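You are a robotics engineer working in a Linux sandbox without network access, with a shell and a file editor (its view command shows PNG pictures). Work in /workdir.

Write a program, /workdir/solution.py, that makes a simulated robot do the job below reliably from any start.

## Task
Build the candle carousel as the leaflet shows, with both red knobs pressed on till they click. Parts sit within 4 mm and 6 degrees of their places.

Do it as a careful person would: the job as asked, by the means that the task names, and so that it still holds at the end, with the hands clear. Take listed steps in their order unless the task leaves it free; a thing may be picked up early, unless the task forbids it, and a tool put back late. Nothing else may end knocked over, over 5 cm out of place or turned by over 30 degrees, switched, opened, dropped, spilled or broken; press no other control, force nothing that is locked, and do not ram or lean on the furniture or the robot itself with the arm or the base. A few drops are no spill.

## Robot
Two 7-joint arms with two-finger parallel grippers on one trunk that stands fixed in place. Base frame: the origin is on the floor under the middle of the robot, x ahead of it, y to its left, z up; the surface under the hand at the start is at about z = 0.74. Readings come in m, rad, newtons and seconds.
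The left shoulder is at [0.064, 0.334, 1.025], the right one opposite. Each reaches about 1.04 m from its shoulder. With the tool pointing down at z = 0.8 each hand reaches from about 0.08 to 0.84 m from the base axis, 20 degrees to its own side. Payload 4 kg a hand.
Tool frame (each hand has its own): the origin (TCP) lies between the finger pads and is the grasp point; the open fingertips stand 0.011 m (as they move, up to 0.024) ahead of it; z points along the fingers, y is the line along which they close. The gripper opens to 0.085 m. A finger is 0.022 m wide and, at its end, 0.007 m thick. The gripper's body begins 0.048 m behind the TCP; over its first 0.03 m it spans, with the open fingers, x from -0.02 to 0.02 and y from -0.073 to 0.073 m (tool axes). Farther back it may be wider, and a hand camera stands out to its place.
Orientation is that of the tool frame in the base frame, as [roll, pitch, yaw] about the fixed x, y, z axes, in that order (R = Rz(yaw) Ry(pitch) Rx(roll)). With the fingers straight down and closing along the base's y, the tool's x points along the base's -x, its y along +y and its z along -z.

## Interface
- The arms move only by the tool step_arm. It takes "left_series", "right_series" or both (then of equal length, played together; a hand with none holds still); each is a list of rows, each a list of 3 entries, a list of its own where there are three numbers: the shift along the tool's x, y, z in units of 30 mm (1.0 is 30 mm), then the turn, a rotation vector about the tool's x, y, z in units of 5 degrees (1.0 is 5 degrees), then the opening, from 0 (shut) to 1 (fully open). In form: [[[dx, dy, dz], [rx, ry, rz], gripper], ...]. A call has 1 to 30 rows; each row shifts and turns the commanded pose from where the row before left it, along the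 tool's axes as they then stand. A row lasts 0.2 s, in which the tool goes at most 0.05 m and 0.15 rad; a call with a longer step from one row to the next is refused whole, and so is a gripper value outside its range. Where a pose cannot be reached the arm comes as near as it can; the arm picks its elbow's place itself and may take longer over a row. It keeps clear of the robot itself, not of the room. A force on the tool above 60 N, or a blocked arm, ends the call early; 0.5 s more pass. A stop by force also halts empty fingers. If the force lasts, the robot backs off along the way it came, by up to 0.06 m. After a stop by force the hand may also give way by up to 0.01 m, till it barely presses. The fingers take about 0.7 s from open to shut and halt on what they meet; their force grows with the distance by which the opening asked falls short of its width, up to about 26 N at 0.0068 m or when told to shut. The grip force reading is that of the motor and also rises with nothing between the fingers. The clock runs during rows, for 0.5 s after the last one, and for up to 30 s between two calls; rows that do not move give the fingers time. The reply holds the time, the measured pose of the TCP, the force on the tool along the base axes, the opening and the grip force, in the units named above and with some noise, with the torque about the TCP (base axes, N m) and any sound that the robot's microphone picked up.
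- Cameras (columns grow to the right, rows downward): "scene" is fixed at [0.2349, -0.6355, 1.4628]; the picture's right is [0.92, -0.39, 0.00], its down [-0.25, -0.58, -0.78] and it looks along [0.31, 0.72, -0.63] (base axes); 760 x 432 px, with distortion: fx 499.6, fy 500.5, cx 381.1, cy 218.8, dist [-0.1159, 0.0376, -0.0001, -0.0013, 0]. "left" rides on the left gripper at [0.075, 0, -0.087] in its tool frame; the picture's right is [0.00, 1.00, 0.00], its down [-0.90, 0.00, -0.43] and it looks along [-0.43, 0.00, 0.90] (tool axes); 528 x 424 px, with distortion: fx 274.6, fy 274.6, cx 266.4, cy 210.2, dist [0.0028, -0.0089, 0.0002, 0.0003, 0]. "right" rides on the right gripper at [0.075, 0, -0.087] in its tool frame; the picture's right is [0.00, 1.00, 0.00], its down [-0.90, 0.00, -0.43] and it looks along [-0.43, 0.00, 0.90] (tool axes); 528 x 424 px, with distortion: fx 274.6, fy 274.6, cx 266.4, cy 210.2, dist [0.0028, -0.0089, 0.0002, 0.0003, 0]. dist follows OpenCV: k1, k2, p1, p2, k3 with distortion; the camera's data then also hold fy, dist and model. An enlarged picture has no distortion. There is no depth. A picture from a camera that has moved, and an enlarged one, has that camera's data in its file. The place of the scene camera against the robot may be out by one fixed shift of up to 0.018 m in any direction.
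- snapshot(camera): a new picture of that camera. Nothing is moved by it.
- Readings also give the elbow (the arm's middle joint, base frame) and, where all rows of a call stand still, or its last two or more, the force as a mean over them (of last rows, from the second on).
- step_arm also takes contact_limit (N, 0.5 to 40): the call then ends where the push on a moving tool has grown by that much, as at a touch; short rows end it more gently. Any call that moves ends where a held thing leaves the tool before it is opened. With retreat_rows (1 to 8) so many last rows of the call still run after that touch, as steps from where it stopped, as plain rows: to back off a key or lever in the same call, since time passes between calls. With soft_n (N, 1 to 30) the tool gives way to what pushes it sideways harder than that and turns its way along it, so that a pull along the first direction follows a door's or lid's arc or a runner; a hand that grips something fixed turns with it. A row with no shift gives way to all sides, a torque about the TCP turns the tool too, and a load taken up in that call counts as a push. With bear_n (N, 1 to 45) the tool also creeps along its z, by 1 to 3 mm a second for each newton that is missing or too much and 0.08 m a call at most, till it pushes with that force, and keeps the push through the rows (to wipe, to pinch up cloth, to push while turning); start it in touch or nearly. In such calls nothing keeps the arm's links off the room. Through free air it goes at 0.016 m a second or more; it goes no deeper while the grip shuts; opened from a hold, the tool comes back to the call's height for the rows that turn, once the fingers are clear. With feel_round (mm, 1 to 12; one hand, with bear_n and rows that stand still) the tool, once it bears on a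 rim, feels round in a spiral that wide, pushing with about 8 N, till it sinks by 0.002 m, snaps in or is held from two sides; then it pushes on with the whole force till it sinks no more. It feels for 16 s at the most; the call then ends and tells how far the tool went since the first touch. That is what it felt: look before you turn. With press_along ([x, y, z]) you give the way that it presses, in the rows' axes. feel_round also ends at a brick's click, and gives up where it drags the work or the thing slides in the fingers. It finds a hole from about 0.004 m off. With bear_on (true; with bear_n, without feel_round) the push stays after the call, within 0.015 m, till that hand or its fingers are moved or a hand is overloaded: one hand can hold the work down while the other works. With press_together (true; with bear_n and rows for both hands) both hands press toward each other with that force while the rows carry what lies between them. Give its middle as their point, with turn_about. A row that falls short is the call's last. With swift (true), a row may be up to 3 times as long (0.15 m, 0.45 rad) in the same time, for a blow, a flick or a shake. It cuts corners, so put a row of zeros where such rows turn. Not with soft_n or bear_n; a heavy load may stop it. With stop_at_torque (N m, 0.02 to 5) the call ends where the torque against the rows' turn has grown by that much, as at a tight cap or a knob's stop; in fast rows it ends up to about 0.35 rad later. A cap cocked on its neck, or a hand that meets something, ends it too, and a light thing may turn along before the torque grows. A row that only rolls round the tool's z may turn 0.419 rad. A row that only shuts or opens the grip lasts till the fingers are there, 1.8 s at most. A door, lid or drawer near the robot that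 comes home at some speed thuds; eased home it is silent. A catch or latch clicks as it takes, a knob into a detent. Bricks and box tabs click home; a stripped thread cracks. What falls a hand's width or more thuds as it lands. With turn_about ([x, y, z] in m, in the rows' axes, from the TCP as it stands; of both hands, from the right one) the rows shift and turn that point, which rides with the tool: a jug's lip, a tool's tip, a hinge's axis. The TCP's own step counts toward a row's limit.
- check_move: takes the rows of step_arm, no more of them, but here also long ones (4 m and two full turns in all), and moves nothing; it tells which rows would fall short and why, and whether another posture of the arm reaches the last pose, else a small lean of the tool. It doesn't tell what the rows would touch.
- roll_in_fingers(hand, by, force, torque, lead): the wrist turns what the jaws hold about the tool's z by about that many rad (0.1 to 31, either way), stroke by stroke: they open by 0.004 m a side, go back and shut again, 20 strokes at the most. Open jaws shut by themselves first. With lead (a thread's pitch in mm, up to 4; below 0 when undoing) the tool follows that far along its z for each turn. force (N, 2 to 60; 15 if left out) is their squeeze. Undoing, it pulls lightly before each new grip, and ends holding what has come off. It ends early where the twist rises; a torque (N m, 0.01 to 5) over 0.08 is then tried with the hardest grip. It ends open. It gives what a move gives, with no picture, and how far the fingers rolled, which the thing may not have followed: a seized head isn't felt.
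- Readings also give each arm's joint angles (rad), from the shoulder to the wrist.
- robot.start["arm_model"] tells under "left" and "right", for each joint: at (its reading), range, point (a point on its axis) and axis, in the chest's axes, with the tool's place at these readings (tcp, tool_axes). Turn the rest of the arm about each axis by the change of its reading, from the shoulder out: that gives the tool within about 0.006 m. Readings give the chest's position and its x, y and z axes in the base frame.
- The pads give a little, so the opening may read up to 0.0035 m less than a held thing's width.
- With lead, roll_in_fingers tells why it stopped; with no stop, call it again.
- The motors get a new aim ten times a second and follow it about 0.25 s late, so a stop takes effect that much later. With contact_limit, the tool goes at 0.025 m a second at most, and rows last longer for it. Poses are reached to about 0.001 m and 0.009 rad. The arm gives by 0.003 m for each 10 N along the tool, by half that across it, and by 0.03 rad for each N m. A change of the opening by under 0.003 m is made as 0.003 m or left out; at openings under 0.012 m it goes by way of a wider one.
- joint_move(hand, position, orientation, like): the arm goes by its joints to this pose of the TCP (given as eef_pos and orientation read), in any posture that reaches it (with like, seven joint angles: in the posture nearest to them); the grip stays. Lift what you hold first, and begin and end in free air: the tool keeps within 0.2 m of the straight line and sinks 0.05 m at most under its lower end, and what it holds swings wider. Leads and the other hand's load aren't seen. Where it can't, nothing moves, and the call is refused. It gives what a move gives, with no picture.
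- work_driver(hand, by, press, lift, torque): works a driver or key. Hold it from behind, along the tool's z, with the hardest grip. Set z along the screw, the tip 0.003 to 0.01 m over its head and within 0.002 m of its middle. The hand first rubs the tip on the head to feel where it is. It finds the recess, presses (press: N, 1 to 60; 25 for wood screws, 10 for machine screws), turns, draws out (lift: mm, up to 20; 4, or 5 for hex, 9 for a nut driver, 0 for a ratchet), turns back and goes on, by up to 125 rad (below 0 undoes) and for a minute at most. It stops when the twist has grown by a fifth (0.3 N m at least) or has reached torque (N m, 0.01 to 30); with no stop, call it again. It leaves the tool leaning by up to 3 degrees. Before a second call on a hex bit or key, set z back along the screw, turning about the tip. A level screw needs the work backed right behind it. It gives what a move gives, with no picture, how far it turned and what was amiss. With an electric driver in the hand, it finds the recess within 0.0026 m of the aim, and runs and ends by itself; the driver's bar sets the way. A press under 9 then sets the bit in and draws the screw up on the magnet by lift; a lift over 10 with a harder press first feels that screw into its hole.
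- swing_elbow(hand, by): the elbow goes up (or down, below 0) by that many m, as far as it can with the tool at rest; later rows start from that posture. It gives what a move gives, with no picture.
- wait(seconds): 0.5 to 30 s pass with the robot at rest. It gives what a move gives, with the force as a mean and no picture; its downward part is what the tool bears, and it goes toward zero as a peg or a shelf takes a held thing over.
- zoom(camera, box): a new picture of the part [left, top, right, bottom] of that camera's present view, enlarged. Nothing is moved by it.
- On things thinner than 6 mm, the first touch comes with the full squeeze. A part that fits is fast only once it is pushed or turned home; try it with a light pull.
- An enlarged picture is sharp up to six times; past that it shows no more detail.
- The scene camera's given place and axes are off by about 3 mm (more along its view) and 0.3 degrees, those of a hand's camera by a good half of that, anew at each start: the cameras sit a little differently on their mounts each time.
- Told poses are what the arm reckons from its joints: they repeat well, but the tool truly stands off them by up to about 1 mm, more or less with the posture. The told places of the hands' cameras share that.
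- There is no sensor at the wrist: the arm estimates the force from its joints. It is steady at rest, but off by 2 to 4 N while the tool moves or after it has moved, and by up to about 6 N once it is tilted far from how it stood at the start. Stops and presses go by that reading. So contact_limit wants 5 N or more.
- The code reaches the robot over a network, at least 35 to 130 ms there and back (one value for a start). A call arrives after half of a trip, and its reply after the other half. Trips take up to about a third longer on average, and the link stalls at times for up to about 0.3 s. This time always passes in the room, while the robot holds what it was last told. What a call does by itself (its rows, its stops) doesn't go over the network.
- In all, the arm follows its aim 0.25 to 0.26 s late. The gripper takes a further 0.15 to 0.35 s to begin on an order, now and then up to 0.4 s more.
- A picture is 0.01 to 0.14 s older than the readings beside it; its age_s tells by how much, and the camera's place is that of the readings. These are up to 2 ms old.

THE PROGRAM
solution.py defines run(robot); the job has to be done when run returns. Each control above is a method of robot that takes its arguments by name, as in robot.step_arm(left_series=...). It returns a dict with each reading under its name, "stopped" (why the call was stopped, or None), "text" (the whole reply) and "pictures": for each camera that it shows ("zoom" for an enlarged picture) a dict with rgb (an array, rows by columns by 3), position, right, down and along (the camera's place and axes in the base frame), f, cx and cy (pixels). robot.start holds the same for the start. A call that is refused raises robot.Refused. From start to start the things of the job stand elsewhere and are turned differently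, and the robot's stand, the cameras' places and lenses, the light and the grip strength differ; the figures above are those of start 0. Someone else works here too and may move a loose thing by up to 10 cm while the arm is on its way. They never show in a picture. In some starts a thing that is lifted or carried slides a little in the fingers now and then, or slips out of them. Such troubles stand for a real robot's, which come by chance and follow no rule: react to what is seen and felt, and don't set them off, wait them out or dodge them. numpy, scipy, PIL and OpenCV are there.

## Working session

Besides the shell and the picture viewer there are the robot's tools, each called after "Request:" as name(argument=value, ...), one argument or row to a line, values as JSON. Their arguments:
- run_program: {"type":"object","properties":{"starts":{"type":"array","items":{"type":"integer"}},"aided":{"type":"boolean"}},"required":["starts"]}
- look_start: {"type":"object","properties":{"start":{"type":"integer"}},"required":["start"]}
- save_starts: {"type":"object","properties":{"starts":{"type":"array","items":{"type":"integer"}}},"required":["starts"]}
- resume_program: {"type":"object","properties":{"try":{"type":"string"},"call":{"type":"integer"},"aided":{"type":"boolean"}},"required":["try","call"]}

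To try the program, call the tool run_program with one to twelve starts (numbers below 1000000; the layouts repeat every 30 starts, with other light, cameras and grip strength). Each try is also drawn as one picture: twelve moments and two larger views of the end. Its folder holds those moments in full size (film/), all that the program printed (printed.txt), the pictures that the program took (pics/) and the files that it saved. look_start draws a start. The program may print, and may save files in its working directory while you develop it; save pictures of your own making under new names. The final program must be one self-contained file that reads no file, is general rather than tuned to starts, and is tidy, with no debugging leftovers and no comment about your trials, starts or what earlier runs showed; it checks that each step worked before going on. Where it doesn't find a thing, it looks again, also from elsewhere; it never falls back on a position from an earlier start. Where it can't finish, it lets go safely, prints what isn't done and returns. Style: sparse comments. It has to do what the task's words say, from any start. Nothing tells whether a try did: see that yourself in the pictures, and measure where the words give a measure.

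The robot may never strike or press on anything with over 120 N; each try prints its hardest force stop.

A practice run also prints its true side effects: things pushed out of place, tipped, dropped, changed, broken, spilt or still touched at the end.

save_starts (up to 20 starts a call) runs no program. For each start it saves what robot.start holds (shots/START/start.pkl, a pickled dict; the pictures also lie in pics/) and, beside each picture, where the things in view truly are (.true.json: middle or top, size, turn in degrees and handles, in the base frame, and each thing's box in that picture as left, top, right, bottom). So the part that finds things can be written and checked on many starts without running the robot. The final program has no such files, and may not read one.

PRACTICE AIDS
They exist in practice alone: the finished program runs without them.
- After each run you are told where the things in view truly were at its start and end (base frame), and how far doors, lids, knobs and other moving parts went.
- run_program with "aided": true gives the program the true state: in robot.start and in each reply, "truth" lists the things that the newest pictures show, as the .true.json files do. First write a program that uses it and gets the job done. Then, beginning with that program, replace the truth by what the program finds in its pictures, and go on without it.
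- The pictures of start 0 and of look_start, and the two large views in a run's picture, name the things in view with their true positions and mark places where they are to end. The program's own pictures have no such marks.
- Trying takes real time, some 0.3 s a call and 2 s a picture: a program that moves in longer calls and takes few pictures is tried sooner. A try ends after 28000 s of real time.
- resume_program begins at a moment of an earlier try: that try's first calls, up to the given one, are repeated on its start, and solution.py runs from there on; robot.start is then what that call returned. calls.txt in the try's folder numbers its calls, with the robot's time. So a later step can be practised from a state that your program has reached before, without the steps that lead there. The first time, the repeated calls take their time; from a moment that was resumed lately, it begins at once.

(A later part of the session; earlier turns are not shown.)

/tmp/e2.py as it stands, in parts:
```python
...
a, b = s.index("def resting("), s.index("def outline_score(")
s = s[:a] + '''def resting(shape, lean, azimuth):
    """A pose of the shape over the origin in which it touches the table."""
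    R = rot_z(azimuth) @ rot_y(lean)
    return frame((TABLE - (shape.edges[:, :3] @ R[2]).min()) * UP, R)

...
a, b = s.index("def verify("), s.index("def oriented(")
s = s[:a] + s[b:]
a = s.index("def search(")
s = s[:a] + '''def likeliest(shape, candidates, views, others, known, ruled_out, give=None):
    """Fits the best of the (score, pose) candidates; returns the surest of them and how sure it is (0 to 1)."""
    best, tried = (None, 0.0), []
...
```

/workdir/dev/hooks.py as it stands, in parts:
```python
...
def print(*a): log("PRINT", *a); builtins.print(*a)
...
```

View /workdir/runs/029_start73/film.png

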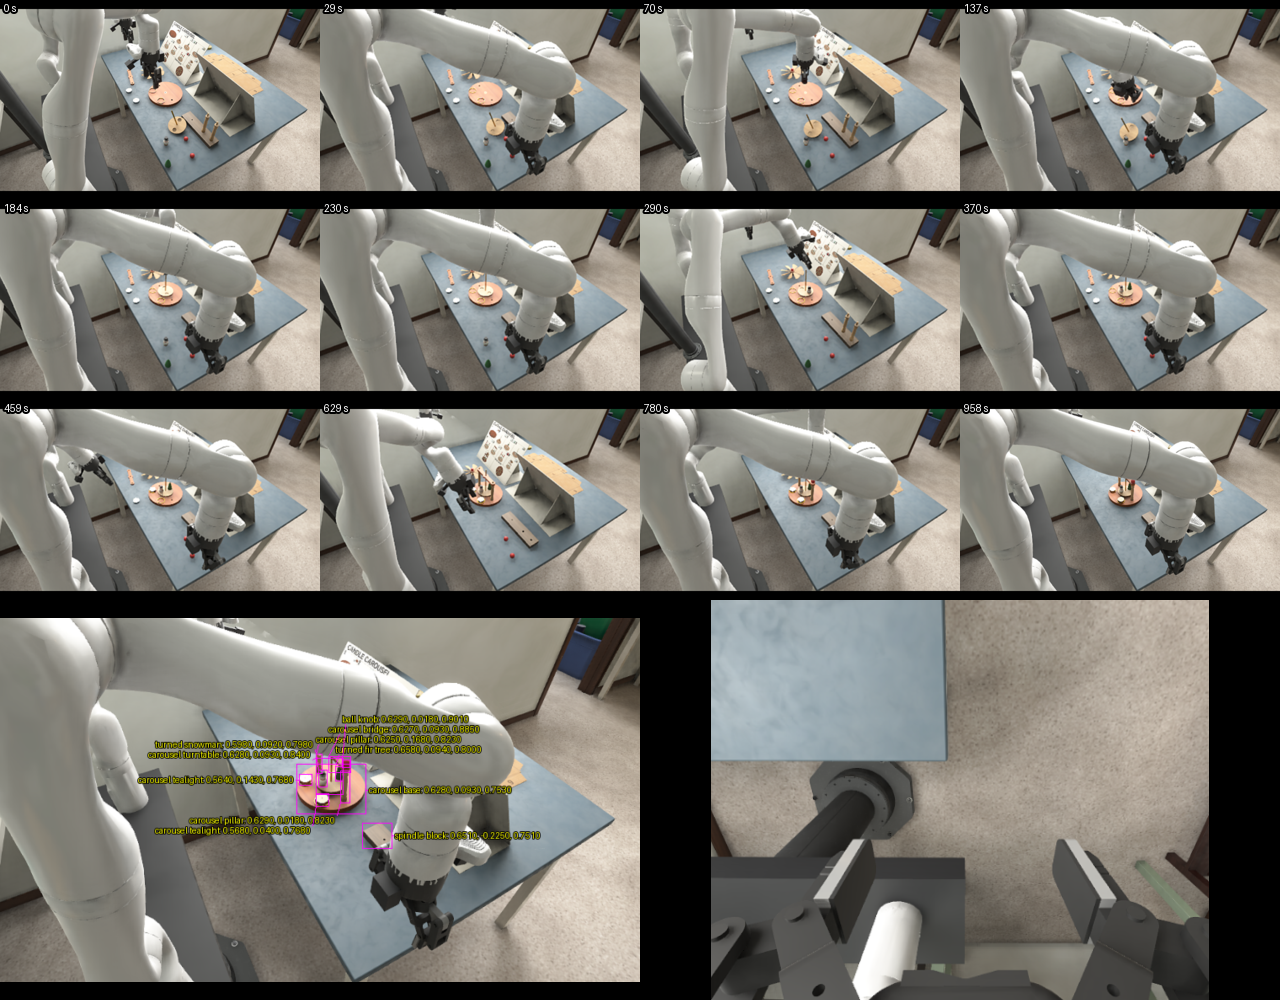

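```bash
cd /workdir && ls runs/029_start73/pics | grep png | tr '\n' ' '; python3 - <<'E'
import cv2, numpy as np, glob
fs=sorted(glob.glob('runs/029_start73/pics/*_zoom.png'))[16:24]
print(fs)
ims=[cv2.resize(cv2.imread(f),(400,321)) for f in fs]
cv2.imwrite('pics/a.png',np.vstack([np.hstack(ims[:4]),np.hstack(ims[4:])]))
E
```

```text
000_left.png 000_right.png 000_scene.png 011_zoom.png 012_zoom.png 016_zoom.png 017_zoom.png 022_zoom.png 023_zoom.png 025_zoom.png 026_zoom.png 032_zoom.png 034_zoom.png 037_zoom.png 042_zoom.png 045_zoom.png 051_zoom.png 055_zoom.png 058_zoom.png 063_zoom.png 066_zoom.png 070_zoom.png 074_zoom.png 079_zoom.png 083_zoom.png 087_zoom.png 097_zoom.png 099_zoom.png 106_zoom.png 110_zoom.png 115_zoom.png 130_zoom.png 143_zoom.png 150_zoom.png 160_zoom.png 162_zoom.png 168_zoom.png 173_zoom.png 183_zoom.png 194_zoom.png 196_zoom.png 202_zoom.png 215_zoom.png 229_zoom.png 234_zoom.png 237_zoom.png 239_zoom.png 243_zoom.png 249_zoom.png 257_zoom.png 259_zoom.png 266_zoom.png 270_zoom.png 273_zoom.png 276_zoom.png 280_zoom.png 283_zoom.png 293_zoom.png 295_zoom.png 301_zoom.png 308_zoom.png 318_zoom.png 320_zoom.png 327_zoom.png 331_zoom.png 340_zoom.png 342_zoom.png 349_zoom.png 355_zoom.png 363_zoom.png 366_zoom.png 373_zoom.png 379_zoom.png 381_zoom.png 384_zoom.png 387_zoom.png 390_zoom.png 393_zoom.png 398_zoom.png 407_zoom.png 409_zoom.png 415_zoom.png 434_zoom.png 436_zoom.png 438_zoom.png 440_zoom.png 444_zoom.png 449_zoom.png 457_zoom.png 459_zoom.png 465_zoom.png 486_zoom.png 497_zoom.png 498_zoom.png 502_zoom.png 503_zoom.png 508_zoom.png 509_zoom.png 511_zoom.png 512_zoom.png 516_zoom.png 519_zoom.png 522_zoom.png 526_zoom.png 529_zoom.png 533_zoom.png 536_zoom.png 539_zoom.png 542_zoom.png 545_zoom.png 549_zoom.png 558_zoom.png 560_zoom.png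 566_zoom.png ['runs/029_start73/pics/063_zoom.png', 'runs/029_start73/pics/066_zoom.png', 'runs/029_start73/pics/070_zoom.png', 'runs/029_start73/pics/074_zoom.png', 'runs/029_start73/pics/079_zoom.png', 'runs/029_start73/pics/083_zoom.png', 'runs/029_start73/pics/087_zoom.png', 'runs/029_start73/pics/097_zoom.png']
```

View /workdir/pics/a.png

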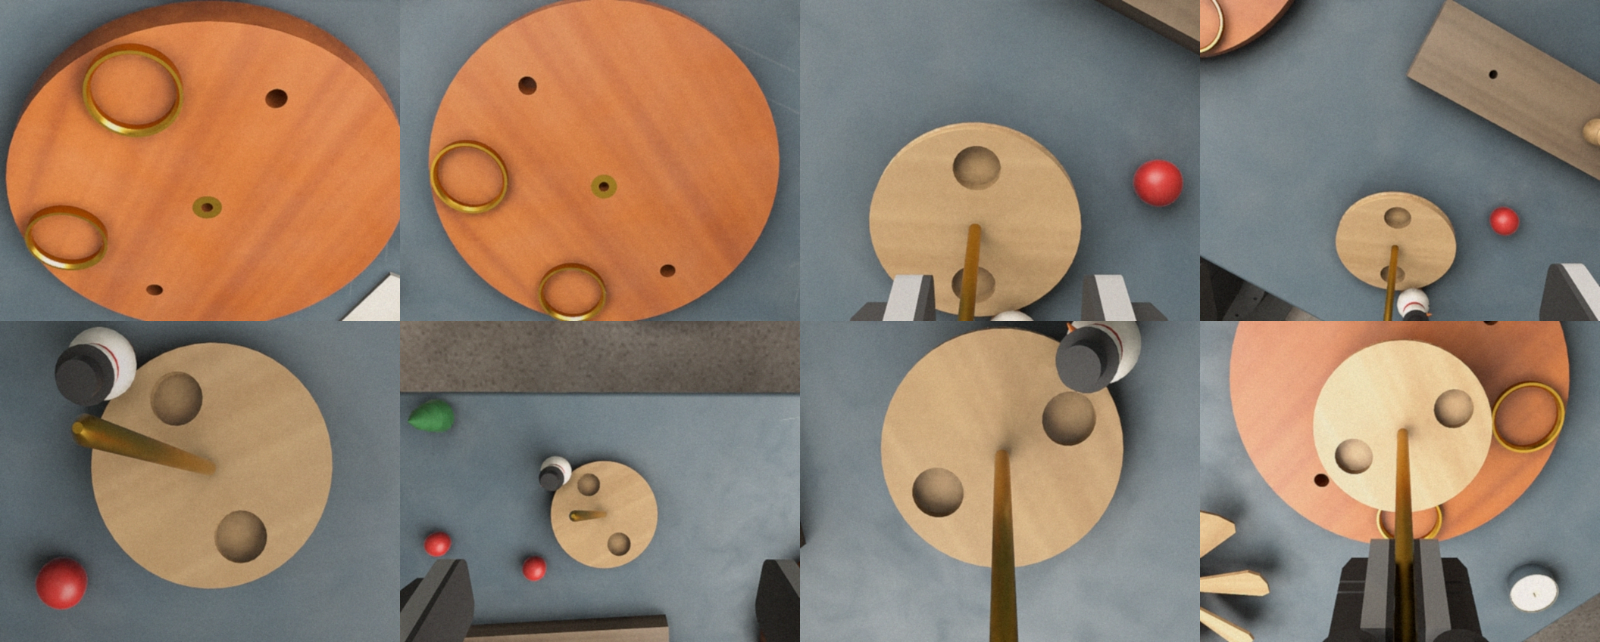

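Request:
run_program(
  starts=[20,21,22,23,24],
)

```text
start 20: the program ran to its end; ended at 850 s after 471 calls; force stops 0; side effects: none; picture: runs/030_start20/film.png
truly, at the start (base frame, m): carousel base middle [0.602, -0.003, 0.753], turned -89.0 degrees; carousel turntable middle [0.637, -0.198, 0.842], turned -59.0 degrees; turned fir tree middle [0.53, -0.302, 0.771], turned -103.0 degrees; turned snowman middle [0.717, -0.308, 0.769], turned -113.0 degrees; carousel pillar middle [0.638, -0.288, 0.825], turned -89.0 degrees; carousel pillar middle [0.639, -0.348, 0.825], turned -89.0 degrees; carousel bridge middle [0.513, 0.392, 0.745], turned 172.0 degrees; carousel fan middle [0.681, 0.206, 0.765], turned -90.0 degrees; carousel tealight middle [0.45, 0.043, 0.748], turned 141.0 degrees; carousel tealight middle [0.478, 0.163, 0.748], turned -64.0 degrees; ball knob middle [0.634, -0.416, 0.751], turned 5.0 degrees; ball knob middle [0.54, -0.247, 0.751], turned -49.0 degrees; spindle block middle [0.638, -0.258, 0.751], turned -89.0 degrees; carousel leaflet middle [0.879, 0.23, 0.873], turned -90.0 degrees
truly, at the end (base frame, m): carousel base middle [0.602, -0.003, 0.753], turned -89.0 degrees; carousel turntable middle [0.602, -0.003, 0.84], turned 91.0 degrees; turned fir tree middle [0.633, -0.002, 0.8], turned 154.0 degrees; turned snowman middle [0.572, -0.004, 0.798], turned -89.0 degrees; carousel pillar middle [0.601, 0.072, 0.823], turned -58.0 degrees; carousel pillar middle [0.603, -0.078, 0.823], turned -58.0 degrees; carousel bridge middle [0.603, -0.003, 0.885], turned 91.0 degrees; carousel fan middle [0.602, -0.003, 0.939], turned -89.0 degrees; carousel tealight middle [0.541, -0.055, 0.768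], turned 157.0 degrees; carousel tealight middle [0.54, 0.048, 0.768], turned -78.0 degrees; ball knob middle [0.603, -0.078, 0.901], turned 36.0 degrees; ball knob middle [0.601, 0.072, 0.901], turned -37.0 degrees; spindle block middle [0.604, -0.278, 0.751], turned -90.0 degrees
truly, parts that move: brown pizza box right lid wing turns from 90 (shut) to 0 (open) degrees: 0 at the start, 0 to 0 on the way, 0 at the end; brown pizza box right front ear turns from 90 (shut) to 0 (open) degrees: -0 at the start, -0 to -0 on the way, -0 at the end; brown pizza box right side turns from 90 (shut) to 0 (open) degrees: 0 at the start, 0 to 0 on the way, 0 at the end
room had to be made round the snowman; going at it again
the tealight is not where it was expected; going at it again

start 21: the program ran to its end; ended at 601 s after 348 calls; force stops 0; side effects: none; picture: runs/030_start21/film.png
truly, at the start (base frame, m): carousel base middle [0.634, 0.163, 0.753], turned -91.0 degrees; carousel turntable middle [0.483, -0.274, 0.832], turned 142.0 degrees; turned fir tree middle [0.588, 0.006, 0.771], turned -60.0 degrees; turned snowman middle [0.431, 0.177, 0.769], turned 142.0 degrees; carousel pillar middle [0.63, -0.18, 0.825], turned -77.0 degrees; carousel pillar middle [0.644, -0.239, 0.825], turned -77.0 degrees; carousel bridge middle [0.458, 0.364, 0.745], turned 71.0 degrees; carousel fan middle [0.615, 0.516, 0.765], turned -93.0 degrees; carousel tealight middle [0.595, 0.323, 0.748], turned 154.0 degrees; carousel tealight middle [0.461, 0.059, 0.748], turned 27.0 degrees; ball knob middle [0.485, -0.056, 0.751], turned 17.0 degrees; ball knob middle [0.451, -0.142, 0.751], turned 95.0 degrees; spindle block middle [0.623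, -0.151, 0.751], turned -77.0 degrees; box leaflet middle [0.861, -0.08, 0.873], turned 90.0 degrees
truly, at the end (base frame, m): carousel base middle [0.634, 0.163, 0.753], turned -91.0 degrees; carousel turntable middle [0.634, 0.163, 0.84], turned -91.0 degrees; turned fir tree middle [0.664, 0.163, 0.8], turned 44.0 degrees; turned snowman middle [0.604, 0.164, 0.798], turned -92.0 degrees; carousel pillar middle [0.635, 0.238, 0.823], turned -32.0 degrees; carousel pillar middle [0.633, 0.088, 0.823], turned -48.0 degrees; carousel bridge middle [0.634, 0.164, 0.885], turned 89.0 degrees; carousel fan middle [0.634, 0.163, 0.939], turned -135.0 degrees; carousel tealight middle [0.573, 0.216, 0.768], turned 140.0 degrees; carousel tealight middle [0.572, 0.112, 0.768], turned 41.0 degrees; ball knob middle [0.635, 0.238, 0.901], turned 46.0 degrees
truly, parts that move: brown pizza box right side turns from 90 (shut) to 0 (open) degrees: 0 at the start, 0 to 0 on the way, 0 at the end; brown pizza box right back ear turns from 90 (shut) to 0 (open) degrees: 0 at the start, 0 to 0 on the way, 0 at the end

start 22: the program ran to its end; ended at 827 s after 455 calls; force stops 0; side effects: none; picture: runs/030_start22/film.png
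truly, at the start (base frame, m): carousel base middle [0.617, 0.015, 0.753], turned -83.0 degrees; carousel turntable middle [0.653, -0.187, 0.842], turned -70.0 degrees; turned fir tree middle [0.445, -0.099, 0.771], turned -138.0 degrees; turned snowman middle [0.426, -0.022, 0.769], turned -52.0 degrees; carousel pillar middle [0.637, -0.276, 0.825], turned -100.0 degrees; carousel pillar middle [0.627, -0.335, 0.825], turned -100.0 degrees; carousel bridge middle [0.463, 0.342, 0.745], turned -102.0 degrees; carousel fan middle [0.632, 0.367, 0.765], turned -80.0 degrees; carousel tealight middle [0.532, 0.184, 0.748], turned 96.0 degrees; carousel tealight middle [0.441, -0.242, 0.748], turned 161.0 degrees; ball knob middle [0.483, -0.351, 0.751], turned -142.0 degrees; ball knob middle [0.502, -0.177, 0.751], turned -16.0 degrees; spindle block middle [0.642, -0.246, 0.751], turned -100.0 degrees; box leaflet middle [0.861, -0.23, 0.873], turned 90.0 degrees; carousel leaflet middle [0.878, 0.275, 0.873], turned -93.0 degrees
truly, at the end (base frame, m): carousel base middle [0.617, 0.015, 0.753], turned -83.0 degrees; carousel turntable middle [0.617, 0.015, 0.84], turned 99.0 degrees; turned fir tree middle [0.647, 0.02, 0.8], turned 155.0 degrees; turned snowman middle [0.587, 0.01, 0.798], turned -81.0 degrees; carousel pillar middle [0.607, 0.089, 0.823], turned -70.0 degrees; carousel pillar middle [0.626, -0.06, 0.823], turned -78.0 degrees; carousel bridge middle [0.617, 0.015, 0.885], turned -83.0 degrees; carousel fan middle [0.617, 0.015, 0.939], turned -127.0 degrees; carousel tealight middle [0.548, 0.058, 0.768], turned 90.0 degrees; carousel tealight middle [0.563, -0.044, 0.768], turned -176.0 degrees; ball knob middle [0.626, -0.06, 0.901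], turned -121.0 degrees; ball knob middle [0.607, 0.089, 0.901], turned 4.0 degrees; spindle block middle [0.642, -0.246, 0.751], turned -100.0 degrees
truly, parts that move: brown pizza box right side turns from 90 (shut) to 0 (open) degrees: 0 at the start, 0 to 0 on the way, 0 at the end
the tealight has slid too far in the fingers; going at it again
the tealight is not where it was expected; going at it again

start 23: the program ran to its end; ended at 915 s after 516 calls; force stops 0; side effects: none; picture: runs/030_start23/film.png
truly, at the start (base frame, m): carousel base middle [0.635, -0.15, 0.753], turned -90.0 degrees; carousel turntable middle [0.562, -0.349, 0.827], turned 58.0 degrees; turned fir tree middle [0.512, -0.569, 0.771], turned 75.0 degrees; turned snowman middle [0.485, -0.222, 0.769], turned -17.0 degrees; carousel pillar middle [0.623, -0.454, 0.825], turned -98.0 degrees; carousel pillar middle [0.615, -0.514, 0.825], turned -98.0 degrees; carousel bridge middle [0.512, 0.136, 0.745], turned 82.0 degrees; carousel fan middle [0.66, 0.093, 0.765], turned 92.0 degrees; carousel tealight middle [0.444, -0.373, 0.748], turned -163.0 degrees; carousel tealight middle [0.458, -0.147, 0.748], turned -78.0 degrees; ball knob middle [0.499, -0.412, 0.751], turned -150.0 degrees; ball knob middle [0.44, -0.457, 0.751], turned 87.0 degrees; spindle block middle [0.627, -0.424, 0.751], turned -98.0 degrees; carousel leaflet middle [0.879, 0.08, 0.873], turned -90.0 degrees
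truly, at the end (base frame, m): carousel base middle [0.635, -0.15, 0.753], turned -90.0 degrees; carousel turntable middle [0.635, -0.15, 0.84], turned -91.0 degrees; turned fir tree middle [0.665, -0.151, 0.8], turned -33.0 degrees; turned snowman middle [0.605, -0.15, 0.798], turned -91.0 degrees; carousel pillar middle [0.635, -0.075, 0.823], turned -66.0 degrees; carousel pillar middle [0.635, -0.225, 0.823], turned -69.0 degrees; carousel bridge middle [0.635, -0.15, 0.885], turned 90.0 degrees; carousel fan middle [0.635, -0.151, 0.939], turned 90.0 degrees; carousel tealight middle [0.573, -0.202, 0.768], turned -147.0 degrees; carousel tealight middle [0.573, -0.098, 0.768], turned -94.0 degrees; ball knob middle [0.635, -0.225, 0.901], turned -136.0 degrees; ball knob middle [0.635, -0.075, 0.901], turned 136.0 degrees; spindle block middle [0.627, -0.424, 0.751], turned -98.0 degrees
truly, parts that move: brown pizza box right side turns from 90 (shut) to 0 (open) degrees: 0 at the start, 0 to 0 on the way, 0 at the end
the tree has slipped out of the fingers; going at it again
the tree had to be righted; going at it again

start 24: the program ran to its end; ended at 635 s after 359 calls; force stops 0; side effects: none; picture: runs/030_start24/film.png
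truly, at the start (base frame, m): carousel base middle [0.615, 0.041, 0.753], turned -89.0 degrees; carousel turntable middle [0.572, -0.159, 0.827], turned 48.0 degrees; turned fir tree middle [0.462, -0.083, 0.771], turned -113.0 degrees; turned snowman middle [0.498, -0.159, 0.769], turned -85.0 degrees; carousel pillar middle [0.659, -0.266, 0.825], turned -86.0 degrees; carousel pillar middle [0.663, -0.325, 0.825], turned -86.0 degrees; carousel bridge middle [0.468, 0.352, 0.745], turned 38.0 degrees; carousel fan middle [0.651, 0.309, 0.765], turned -92.0 degrees; carousel tealight middle [0.451, 0.236, 0.748], turned 140.0 degrees; carousel tealight middle [0.519, -0.293, 0.748], turned -10.0 degrees; ball knob middle [0.528, -0.429, 0.751], turned 4.0 degrees; ball knob middle [0.472, -0.211, 0.751], turned 69.0 degrees; spindle block middle [0.657, -0.236, 0.751], turned -86.0 degrees; box leaflet middle [0.861, -0.18, 0.873], turned 90.0 degrees; carousel leaflet middle [0.863, 0.27, 0.873], turned -89.0 degrees
truly, at the end (base frame, m): carousel base middle [0.615, 0.041, 0.753], turned -89.0 degrees; carousel turntable middle [0.615, 0.041, 0.84], turned 90.0 degrees; turned fir tree middle [0.645, 0.042, 0.8], turned 66.0 degrees; turned snowman middle [0.585, 0.041, 0.798], turned -90.0 degrees; carousel pillar middle [0.613, 0.116, 0.823], turned -54.0 degrees; carousel pillar middle [0.617, -0.034, 0.823], turned -54.0 degrees; carousel bridge middle [0.615, 0.042, 0.885], turned 91.0 degrees; carousel fan middle [0.615, 0.041, 0.939], turned -134.0 degrees; carousel tealight middle [0.553, 0.091, 0.768], turned 127.0 degrees; carousel tealight middle [0.555, -0.011, 0.768], turned 21.0 degrees; ball knob middle [0.617, -0.034, 0.901], turned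 51.0 degrees; ball knob middle [0.613, 0.116, 0.901], turned 101.0 degrees; spindle block middle [0.657, -0.236, 0.751], turned -86.0 degrees
```

```bash
cd /workdir && cat > dev/last.py <<'E'
import cv2, numpy as np, glob, sys
rows=[]
for r in sys.argv[1:]:
    fs=sorted(glob.glob(f'runs/{r}/pics/*_zoom.png'), key=lambda f:int(f.split('/')[-1].split('_')[0]))
    ims=[cv2.resize(cv2.imread(f),(340,273)) for f in (fs[-3],fs[-1])]
    film=sorted(glob.glob(f'runs/{r}/film/*'))
    im=cv2.imread(film[-1]); ims.append(cv2.resize(im,(480,273)))
    row=np.hstack(ims); cv2.putText(row,r,(5,20),0,0.7,(0,255,255),2); rows.append(row)
cv2.imwrite('pics/a.png',np.vstack(rows))
E
ls runs/030_start21/film; python3 dev/last.py 030_start20 030_start21 030_start22 030_start23 030_start24
```

```text
00_0s.png
01_29s.png
02_60s.png
03_84s.png
04_132s.png
05_170s.png
06_215s.png
07_269s.png
08_334s.png
09_412s.png
10_513s.png
11_601s.png
```

View /workdir/pics/a.png

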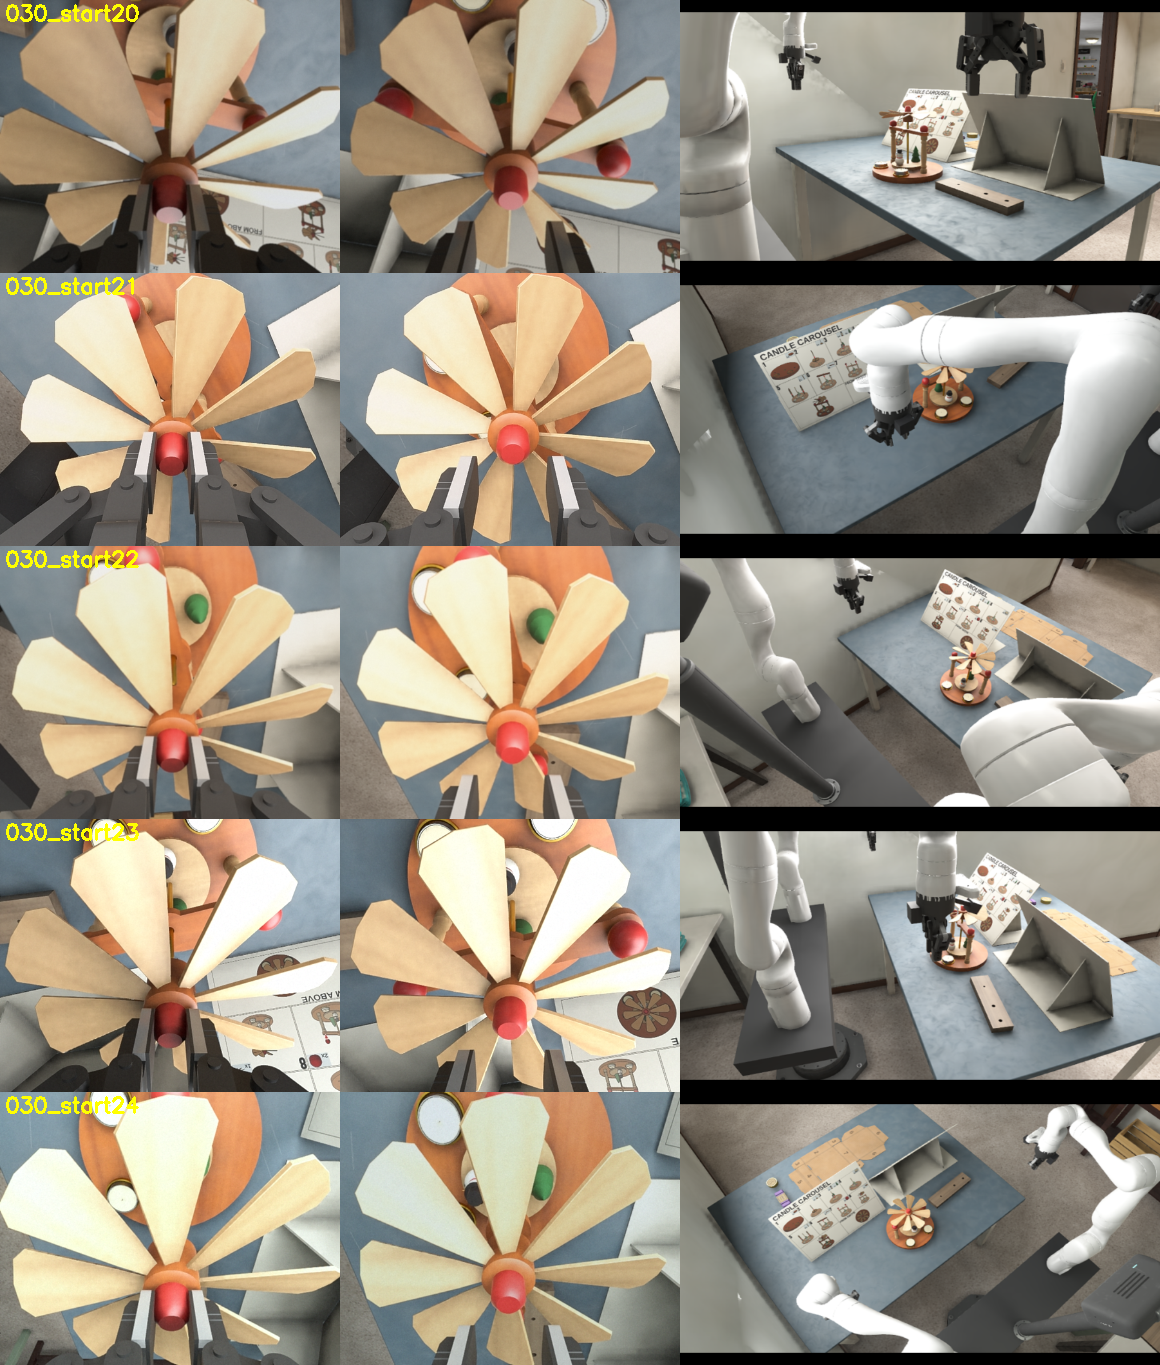

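```bash
cd /workdir && python3 - <<'E'
import cv2, numpy as np, glob
fs=sorted(glob.glob('runs/030_start21/pics/*_zoom.png'))[-10:-2]
print(fs)
ims=[cv2.resize(cv2.imread(f),(400,321)) for f in fs]
top=np.vstack([np.hstack(ims[:4]),np.hstack(ims[4:])])
film=[cv2.imread(f) for f in sorted(glob.glob('runs/030_start21/film/*'))[-2:]]
cv2.imwrite('pics/a.png',np.vstack([top,np.hstack([cv2.resize(f,(800,500)) for f in film])]))
E
```

```text
['runs/030_start21/pics/310_zoom.png', 'runs/030_start21/pics/316_zoom.png', 'runs/030_start21/pics/334_zoom.png', 'runs/030_start21/pics/343_zoom.png', 'runs/030_start21/pics/345_zoom.png', 'runs/030_start21/pics/352_zoom.png', 'runs/030_start21/pics/371_zoom.png', 'runs/030_start21/pics/380_zoom.png']
```

View /workdir/pics/a.png

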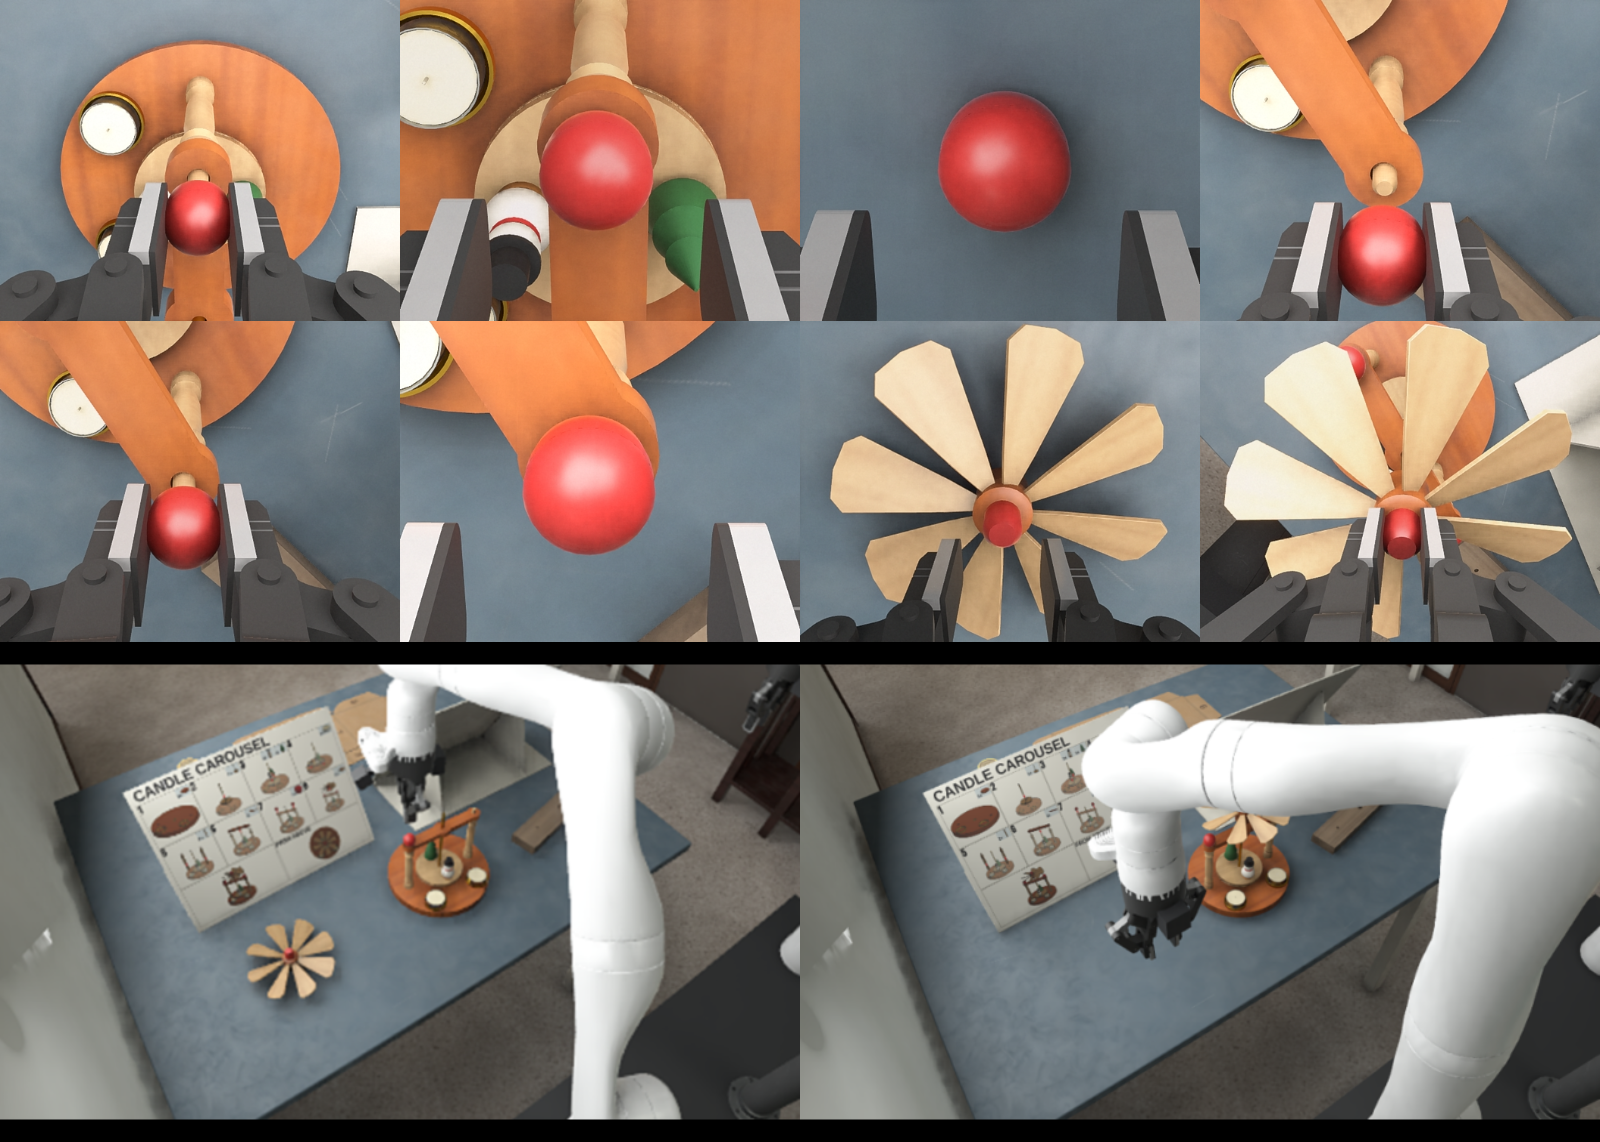

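Request:
run_program(
  starts=[25,26,27,28,29],
)

```text
start 25: the program ran to its end; ended at 602 s after 294 calls; force stops 0; side effects: none; picture: runs/031_start25/film.png
truly, at the start (base frame, m): carousel base middle [0.622, -0.101, 0.753], turned -9.0 degrees; carousel turntable middle [0.677, -0.368, 0.842], turned -62.0 degrees; turned fir tree middle [0.508, -0.397, 0.771], turned -36.0 degrees; turned snowman middle [0.429, -0.166, 0.769], turned -114.0 degrees; carousel pillar middle [0.675, -0.458, 0.825], turned -92.0 degrees; carousel pillar middle [0.673, -0.518, 0.825], turned -92.0 degrees; carousel bridge middle [0.466, 0.219, 0.745], turned -112.0 degrees; carousel fan middle [0.651, 0.148, 0.765], turned 163.0 degrees; carousel tealight middle [0.548, -0.306, 0.748], turned -79.0 degrees; carousel tealight middle [0.446, -0.075, 0.748], turned 109.0 degrees; ball knob middle [0.706, -0.602, 0.751], turned 75.0 degrees; ball knob middle [0.479, -0.449, 0.751], turned 11.0 degrees; spindle block middle [0.676, -0.428, 0.751], turned -92.0 degrees
truly, at the end (base frame, m): carousel base middle [0.622, -0.101, 0.753], turned -9.0 degrees; carousel turntable middle [0.677, -0.368, 0.842], turned -62.0 degrees; turned fir tree middle [0.508, -0.397, 0.771], turned -36.0 degrees; turned snowman middle [0.429, -0.166, 0.769], turned -114.0 degrees; carousel pillar middle [0.675, -0.458, 0.825], turned -92.0 degrees; carousel pillar middle [0.673, -0.518, 0.825], turned -92.0 degrees; carousel bridge middle [0.466, 0.219, 0.745], turned -112.0 degrees; carousel fan middle [0.651, 0.148, 0.765], turned 163.0 degrees; carousel tealight middle [0.548, -0.306, 0.748], turned -79.0 degrees; carousel tealight middle [0.446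, -0.075, 0.748], turned 109.0 degrees; ball knob middle [0.706, -0.602, 0.751], turned 75.0 degrees; ball knob middle [0.479, -0.449, 0.751], turned 11.0 degrees; spindle block middle [0.676, -0.428, 0.751], turned -92.0 degrees
the left hand finds no free way; going at it again
the left hand finds no free way; going at it again
the left hand finds no free way; going at it again
Stopping: the left hand finds no free way. Not done: a fan is not in place; a turntable is not in place; a pillar is not in place; a pillar is not in place; a bridge is not in place; a tealight is not in place; a tealight is not in place; a snowman is not in place; a tree is not in place; a knob is not in place; a knob is not in place.

start 26: the program ran to its end; ended at 600 s after 351 calls; force stops 0; side effects: none; picture: runs/031_start26/film.png
truly, at the start (base frame, m): carousel base middle [0.636, 0.047, 0.753], turned -94.0 degrees; carousel turntable middle [0.613, -0.132, 0.827], turned -13.0 degrees; turned fir tree middle [0.484, -0.25, 0.771], turned -106.0 degrees; turned snowman middle [0.456, 0.065, 0.769], turned 18.0 degrees; carousel pillar middle [0.627, -0.272, 0.825], turned -114.0 degrees; carousel pillar middle [0.602, -0.327, 0.825], turned -114.0 degrees; carousel bridge middle [0.46, 0.414, 0.745], turned -104.0 degrees; carousel fan middle [0.614, 0.277, 0.765], turned 178.0 degrees; carousel tealight middle [0.435, 0.234, 0.748], turned 151.0 degrees; carousel tealight middle [0.483, -0.058, 0.748], turned 178.0 degrees; ball knob middle [0.528, -0.138, 0.751], turned 161.0 degrees; ball knob middle [0.615, -0.393, 0.751], turned -145.0 degrees; carousel leaflet middle [0.889, 0.269, 0.873], turned -90.0 degrees; spindle block middle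 [0.639, -0.245, 0.751], turned -114.0 degrees
truly, at the end (base frame, m): carousel base middle [0.636, 0.047, 0.753], turned -94.0 degrees; carousel turntable middle [0.636, 0.047, 0.84], turned -93.0 degrees; turned fir tree middle [0.667, 0.045, 0.8], turned -153.0 degrees; turned snowman middle [0.607, 0.049, 0.798], turned -92.0 degrees; carousel pillar middle [0.642, 0.121, 0.823], turned -73.0 degrees; carousel pillar middle [0.63, -0.028, 0.823], turned -87.0 degrees; carousel bridge middle [0.636, 0.047, 0.885], turned -94.0 degrees; carousel fan middle [0.636, 0.047, 0.939], turned 176.0 degrees; carousel tealight middle [0.578, 0.103, 0.768], turned 132.0 degrees; carousel tealight middle [0.57, 0.0, 0.768], turned -172.0 degrees; ball knob middle [0.642, 0.121, 0.901], turned -170.0 degrees; ball knob middle [0.63, -0.028, 0.901], turned -104.0 degrees; spindle block middle [0.639, -0.245, 0.751], turned -114.0 degrees
truly, parts that move: brown pizza box right side turns from 90 (shut) to 0 (open) degrees: 0 at the start, 0 to 0 on the way, 0 at the end

start 27: the program ran to its end; ended at 604 s after 347 calls; force stops 0; side effects: none; picture: runs/031_start27/film.png
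truly, at the start (base frame, m): carousel base middle [0.625, -0.037, 0.753], turned -86.0 degrees; carousel turntable middle [0.52, -0.406, 0.832], turned -175.0 degrees; turned fir tree middle [0.423, -0.098, 0.771], turned -16.0 degrees; turned snowman middle [0.539, -0.253, 0.769], turned -138.0 degrees; carousel pillar middle [0.639, -0.363, 0.825], turned -92.0 degrees; carousel pillar middle [0.637, -0.423, 0.825], turned -92.0 degrees; carousel bridge middle [0.455, 0.211, 0.745], turned -59.0 degrees; carousel fan middle [0.642, 0.295, 0.765], turned 94.0 degrees; carousel tealight middle [0.449, 0.029, 0.748], turned 142.0 degrees; carousel tealight middle [0.452, -0.278, 0.748], turned -140.0 degrees; ball knob middle [0.429, -0.207, 0.751], turned 44.0 degrees
truly, at the end (base frame, m): carousel base middle [0.625, -0.037, 0.753], turned -86.0 degrees; carousel turntable middle [0.625, -0.037, 0.84], turned -89.0 degrees; turned fir tree middle [0.656, -0.037, 0.8], turned 15.0 degrees; turned snowman middle [0.595, -0.038, 0.798], turned -90.0 degrees; carousel pillar middle [0.62, 0.038, 0.823], turned -58.0 degrees; carousel pillar middle [0.63, -0.112, 0.823], turned -58.0 degrees; carousel bridge middle [0.625, -0.037, 0.885], turned -86.0 degrees; carousel fan middle [0.625, -0.037, 0.939], turned 49.0 degrees; carousel tealight middle [0.56, 0.01, 0.768], turned 130.0 degrees; carousel tealight middle [0.567, -0.092, 0.768], turned -121.0 degrees; ball knob middle [0.62, 0.038, 0.901], turned 78.0 degrees; ball knob middle [0.63, -0.111, 0.901], turned 23.0 degrees; spindle block middle [0.639, -0.333, 0.751], turned -92.0 degrees
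truly, parts that move: brown pizza box right back ear turns from 90 (shut) to 0 (open) degrees: 0 at the start, 0 to 0 on the way, 0 at the end; brown pizza box right side turns from 90 (shut) to 0 (open) degrees: 0 at the start, 0 to 0 on the way, 0 at the end; brown pizza box right front ear turns from 90 (shut) to 0 (open) degrees: -0 at the start, -0 to -0 on the way, -0 at the end

start 28: the program ran to its end; ended at 647 s after 376 calls; force stops 0; side effects: none; picture: runs/031_start28/film.png
truly, at the start (base frame, m): carousel base middle [0.641, 0.152, 0.753], turned -90.0 degrees; carousel turntable middle [0.511, -0.115, 0.832], turned -101.0 degrees; turned fir tree middle [0.432, 0.275, 0.771], turned 16.0 degrees; turned snowman middle [0.554, -0.24, 0.769], turned -109.0 degrees; carousel pillar middle [0.643, -0.132, 0.825], turned -93.0 degrees; carousel pillar middle [0.64, -0.191, 0.825], turned -93.0 degrees; carousel bridge middle [0.634, 0.31, 0.745], turned -4.0 degrees; carousel fan middle [0.574, 0.493, 0.765], turned 57.0 degrees; carousel tealight middle [0.481, 0.088, 0.748], turned 128.0 degrees; carousel tealight middle [0.459, 0.017, 0.748], turned -71.0 degrees; ball knob middle [0.419, -0.232, 0.751], turned 82.0 degrees; ball knob middle [0.579, -0.339, 0.751], turned 149.0 degrees; spindle block middle [0.645, -0.102, 0.751], turned -93.0 degrees; box leaflet middle [0.861, -0.08, 0.873], turned 90.0 degrees
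truly, at the end (base frame, m): carousel base middle [0.641, 0.152, 0.753], turned -90.0 degrees; carousel turntable middle [0.641, 0.152, 0.84], turned 90.0 degrees; turned fir tree middle [0.672, 0.152, 0.8], turned 107.0 degrees; turned snowman middle [0.611, 0.152, 0.798], turned -90.0 degrees; carousel pillar middle [0.64, 0.227, 0.823], turned -49.0 degrees; carousel bridge middle [0.641, 0.152, 0.885], turned -90.0 degrees; carousel fan middle [0.641, 0.152, 0.939], turned 0.0 degrees; carousel tealight middle [0.579, 0.204, 0.768], turned 143.0 degrees; carousel tealight middle [0.58, 0.1, 0.768], turned -55.0 degrees; ball knob middle [0.64, 0.227, 0.901], turned 127.0 degrees; ball knob middle [0.641, 0.077, 0.901], turned 175.0 degrees
truly, parts that move: brown pizza box right back ear turns from 90 (shut) to 0 (open) degrees: 0 at the start, 0 to 0 on the way, 0 at the end; brown pizza box right side turns from 90 (shut) to 0 (open) degrees: 0 at the start, 0 to 0 on the way, 0 at the end

start 29: the program ran to its end; ended at 715 s after 396 calls; force stops 0; side effects: none; picture: runs/031_start29/film.png
truly, at the start (base frame, m): carousel base middle [0.636, 0.106, 0.753], turned -92.0 degrees; carousel turntable middle [0.559, -0.233, 0.832], turned 32.0 degrees; turned fir tree middle [0.491, 0.189, 0.771], turned -105.0 degrees; turned snowman middle [0.512, -0.123, 0.769], turned -113.0 degrees; carousel pillar middle [0.692, -0.246, 0.825], turned -90.0 degrees; carousel pillar middle [0.692, -0.306, 0.825], turned -90.0 degrees; carousel bridge middle [0.517, 0.458, 0.745], turned 93.0 degrees; carousel fan middle [0.666, 0.439, 0.765], turned 169.0 degrees; carousel tealight middle [0.455, 0.289, 0.748], turned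 -45.0 degrees; carousel tealight middle [0.433, 0.171, 0.748], turned -74.0 degrees; ball knob middle [0.576, -0.368, 0.751], turned 104.0 degrees; ball knob middle [0.432, -0.199, 0.751], turned -121.0 degrees; spindle block middle [0.692, -0.216, 0.751], turned -90.0 degrees
truly, at the end (base frame, m): carousel base middle [0.636, 0.107, 0.753], turned -92.0 degrees; carousel turntable middle [0.637, 0.107, 0.84], turned -91.0 degrees; turned fir tree middle [0.667, 0.106, 0.8], turned -15.0 degrees; turned snowman middle [0.606, 0.107, 0.798], turned -91.0 degrees; carousel pillar middle [0.639, 0.182, 0.823], turned -76.0 degrees; carousel pillar middle [0.634, 0.032, 0.823], turned -61.0 degrees; carousel bridge middle [0.636, 0.107, 0.885], turned 88.0 degrees; carousel fan middle [0.637, 0.107, 0.939], turned 133.0 degrees; carousel tealight middle [0.576, 0.16, 0.768], turned -63.0 degrees; carousel tealight middle [0.573, 0.057, 0.768], turned -59.0 degrees; ball knob middle [0.634, 0.032, 0.901], turned 150.0 degrees; ball knob middle [0.639, 0.182, 0.901], turned -77.0 degrees
truly, parts that move: brown pizza box right side turns from 90 (shut) to 0 (open) degrees: 0 at the start, 0 to 0 on the way, 0 at the end
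the knob is not where it was expected; going at it again
```

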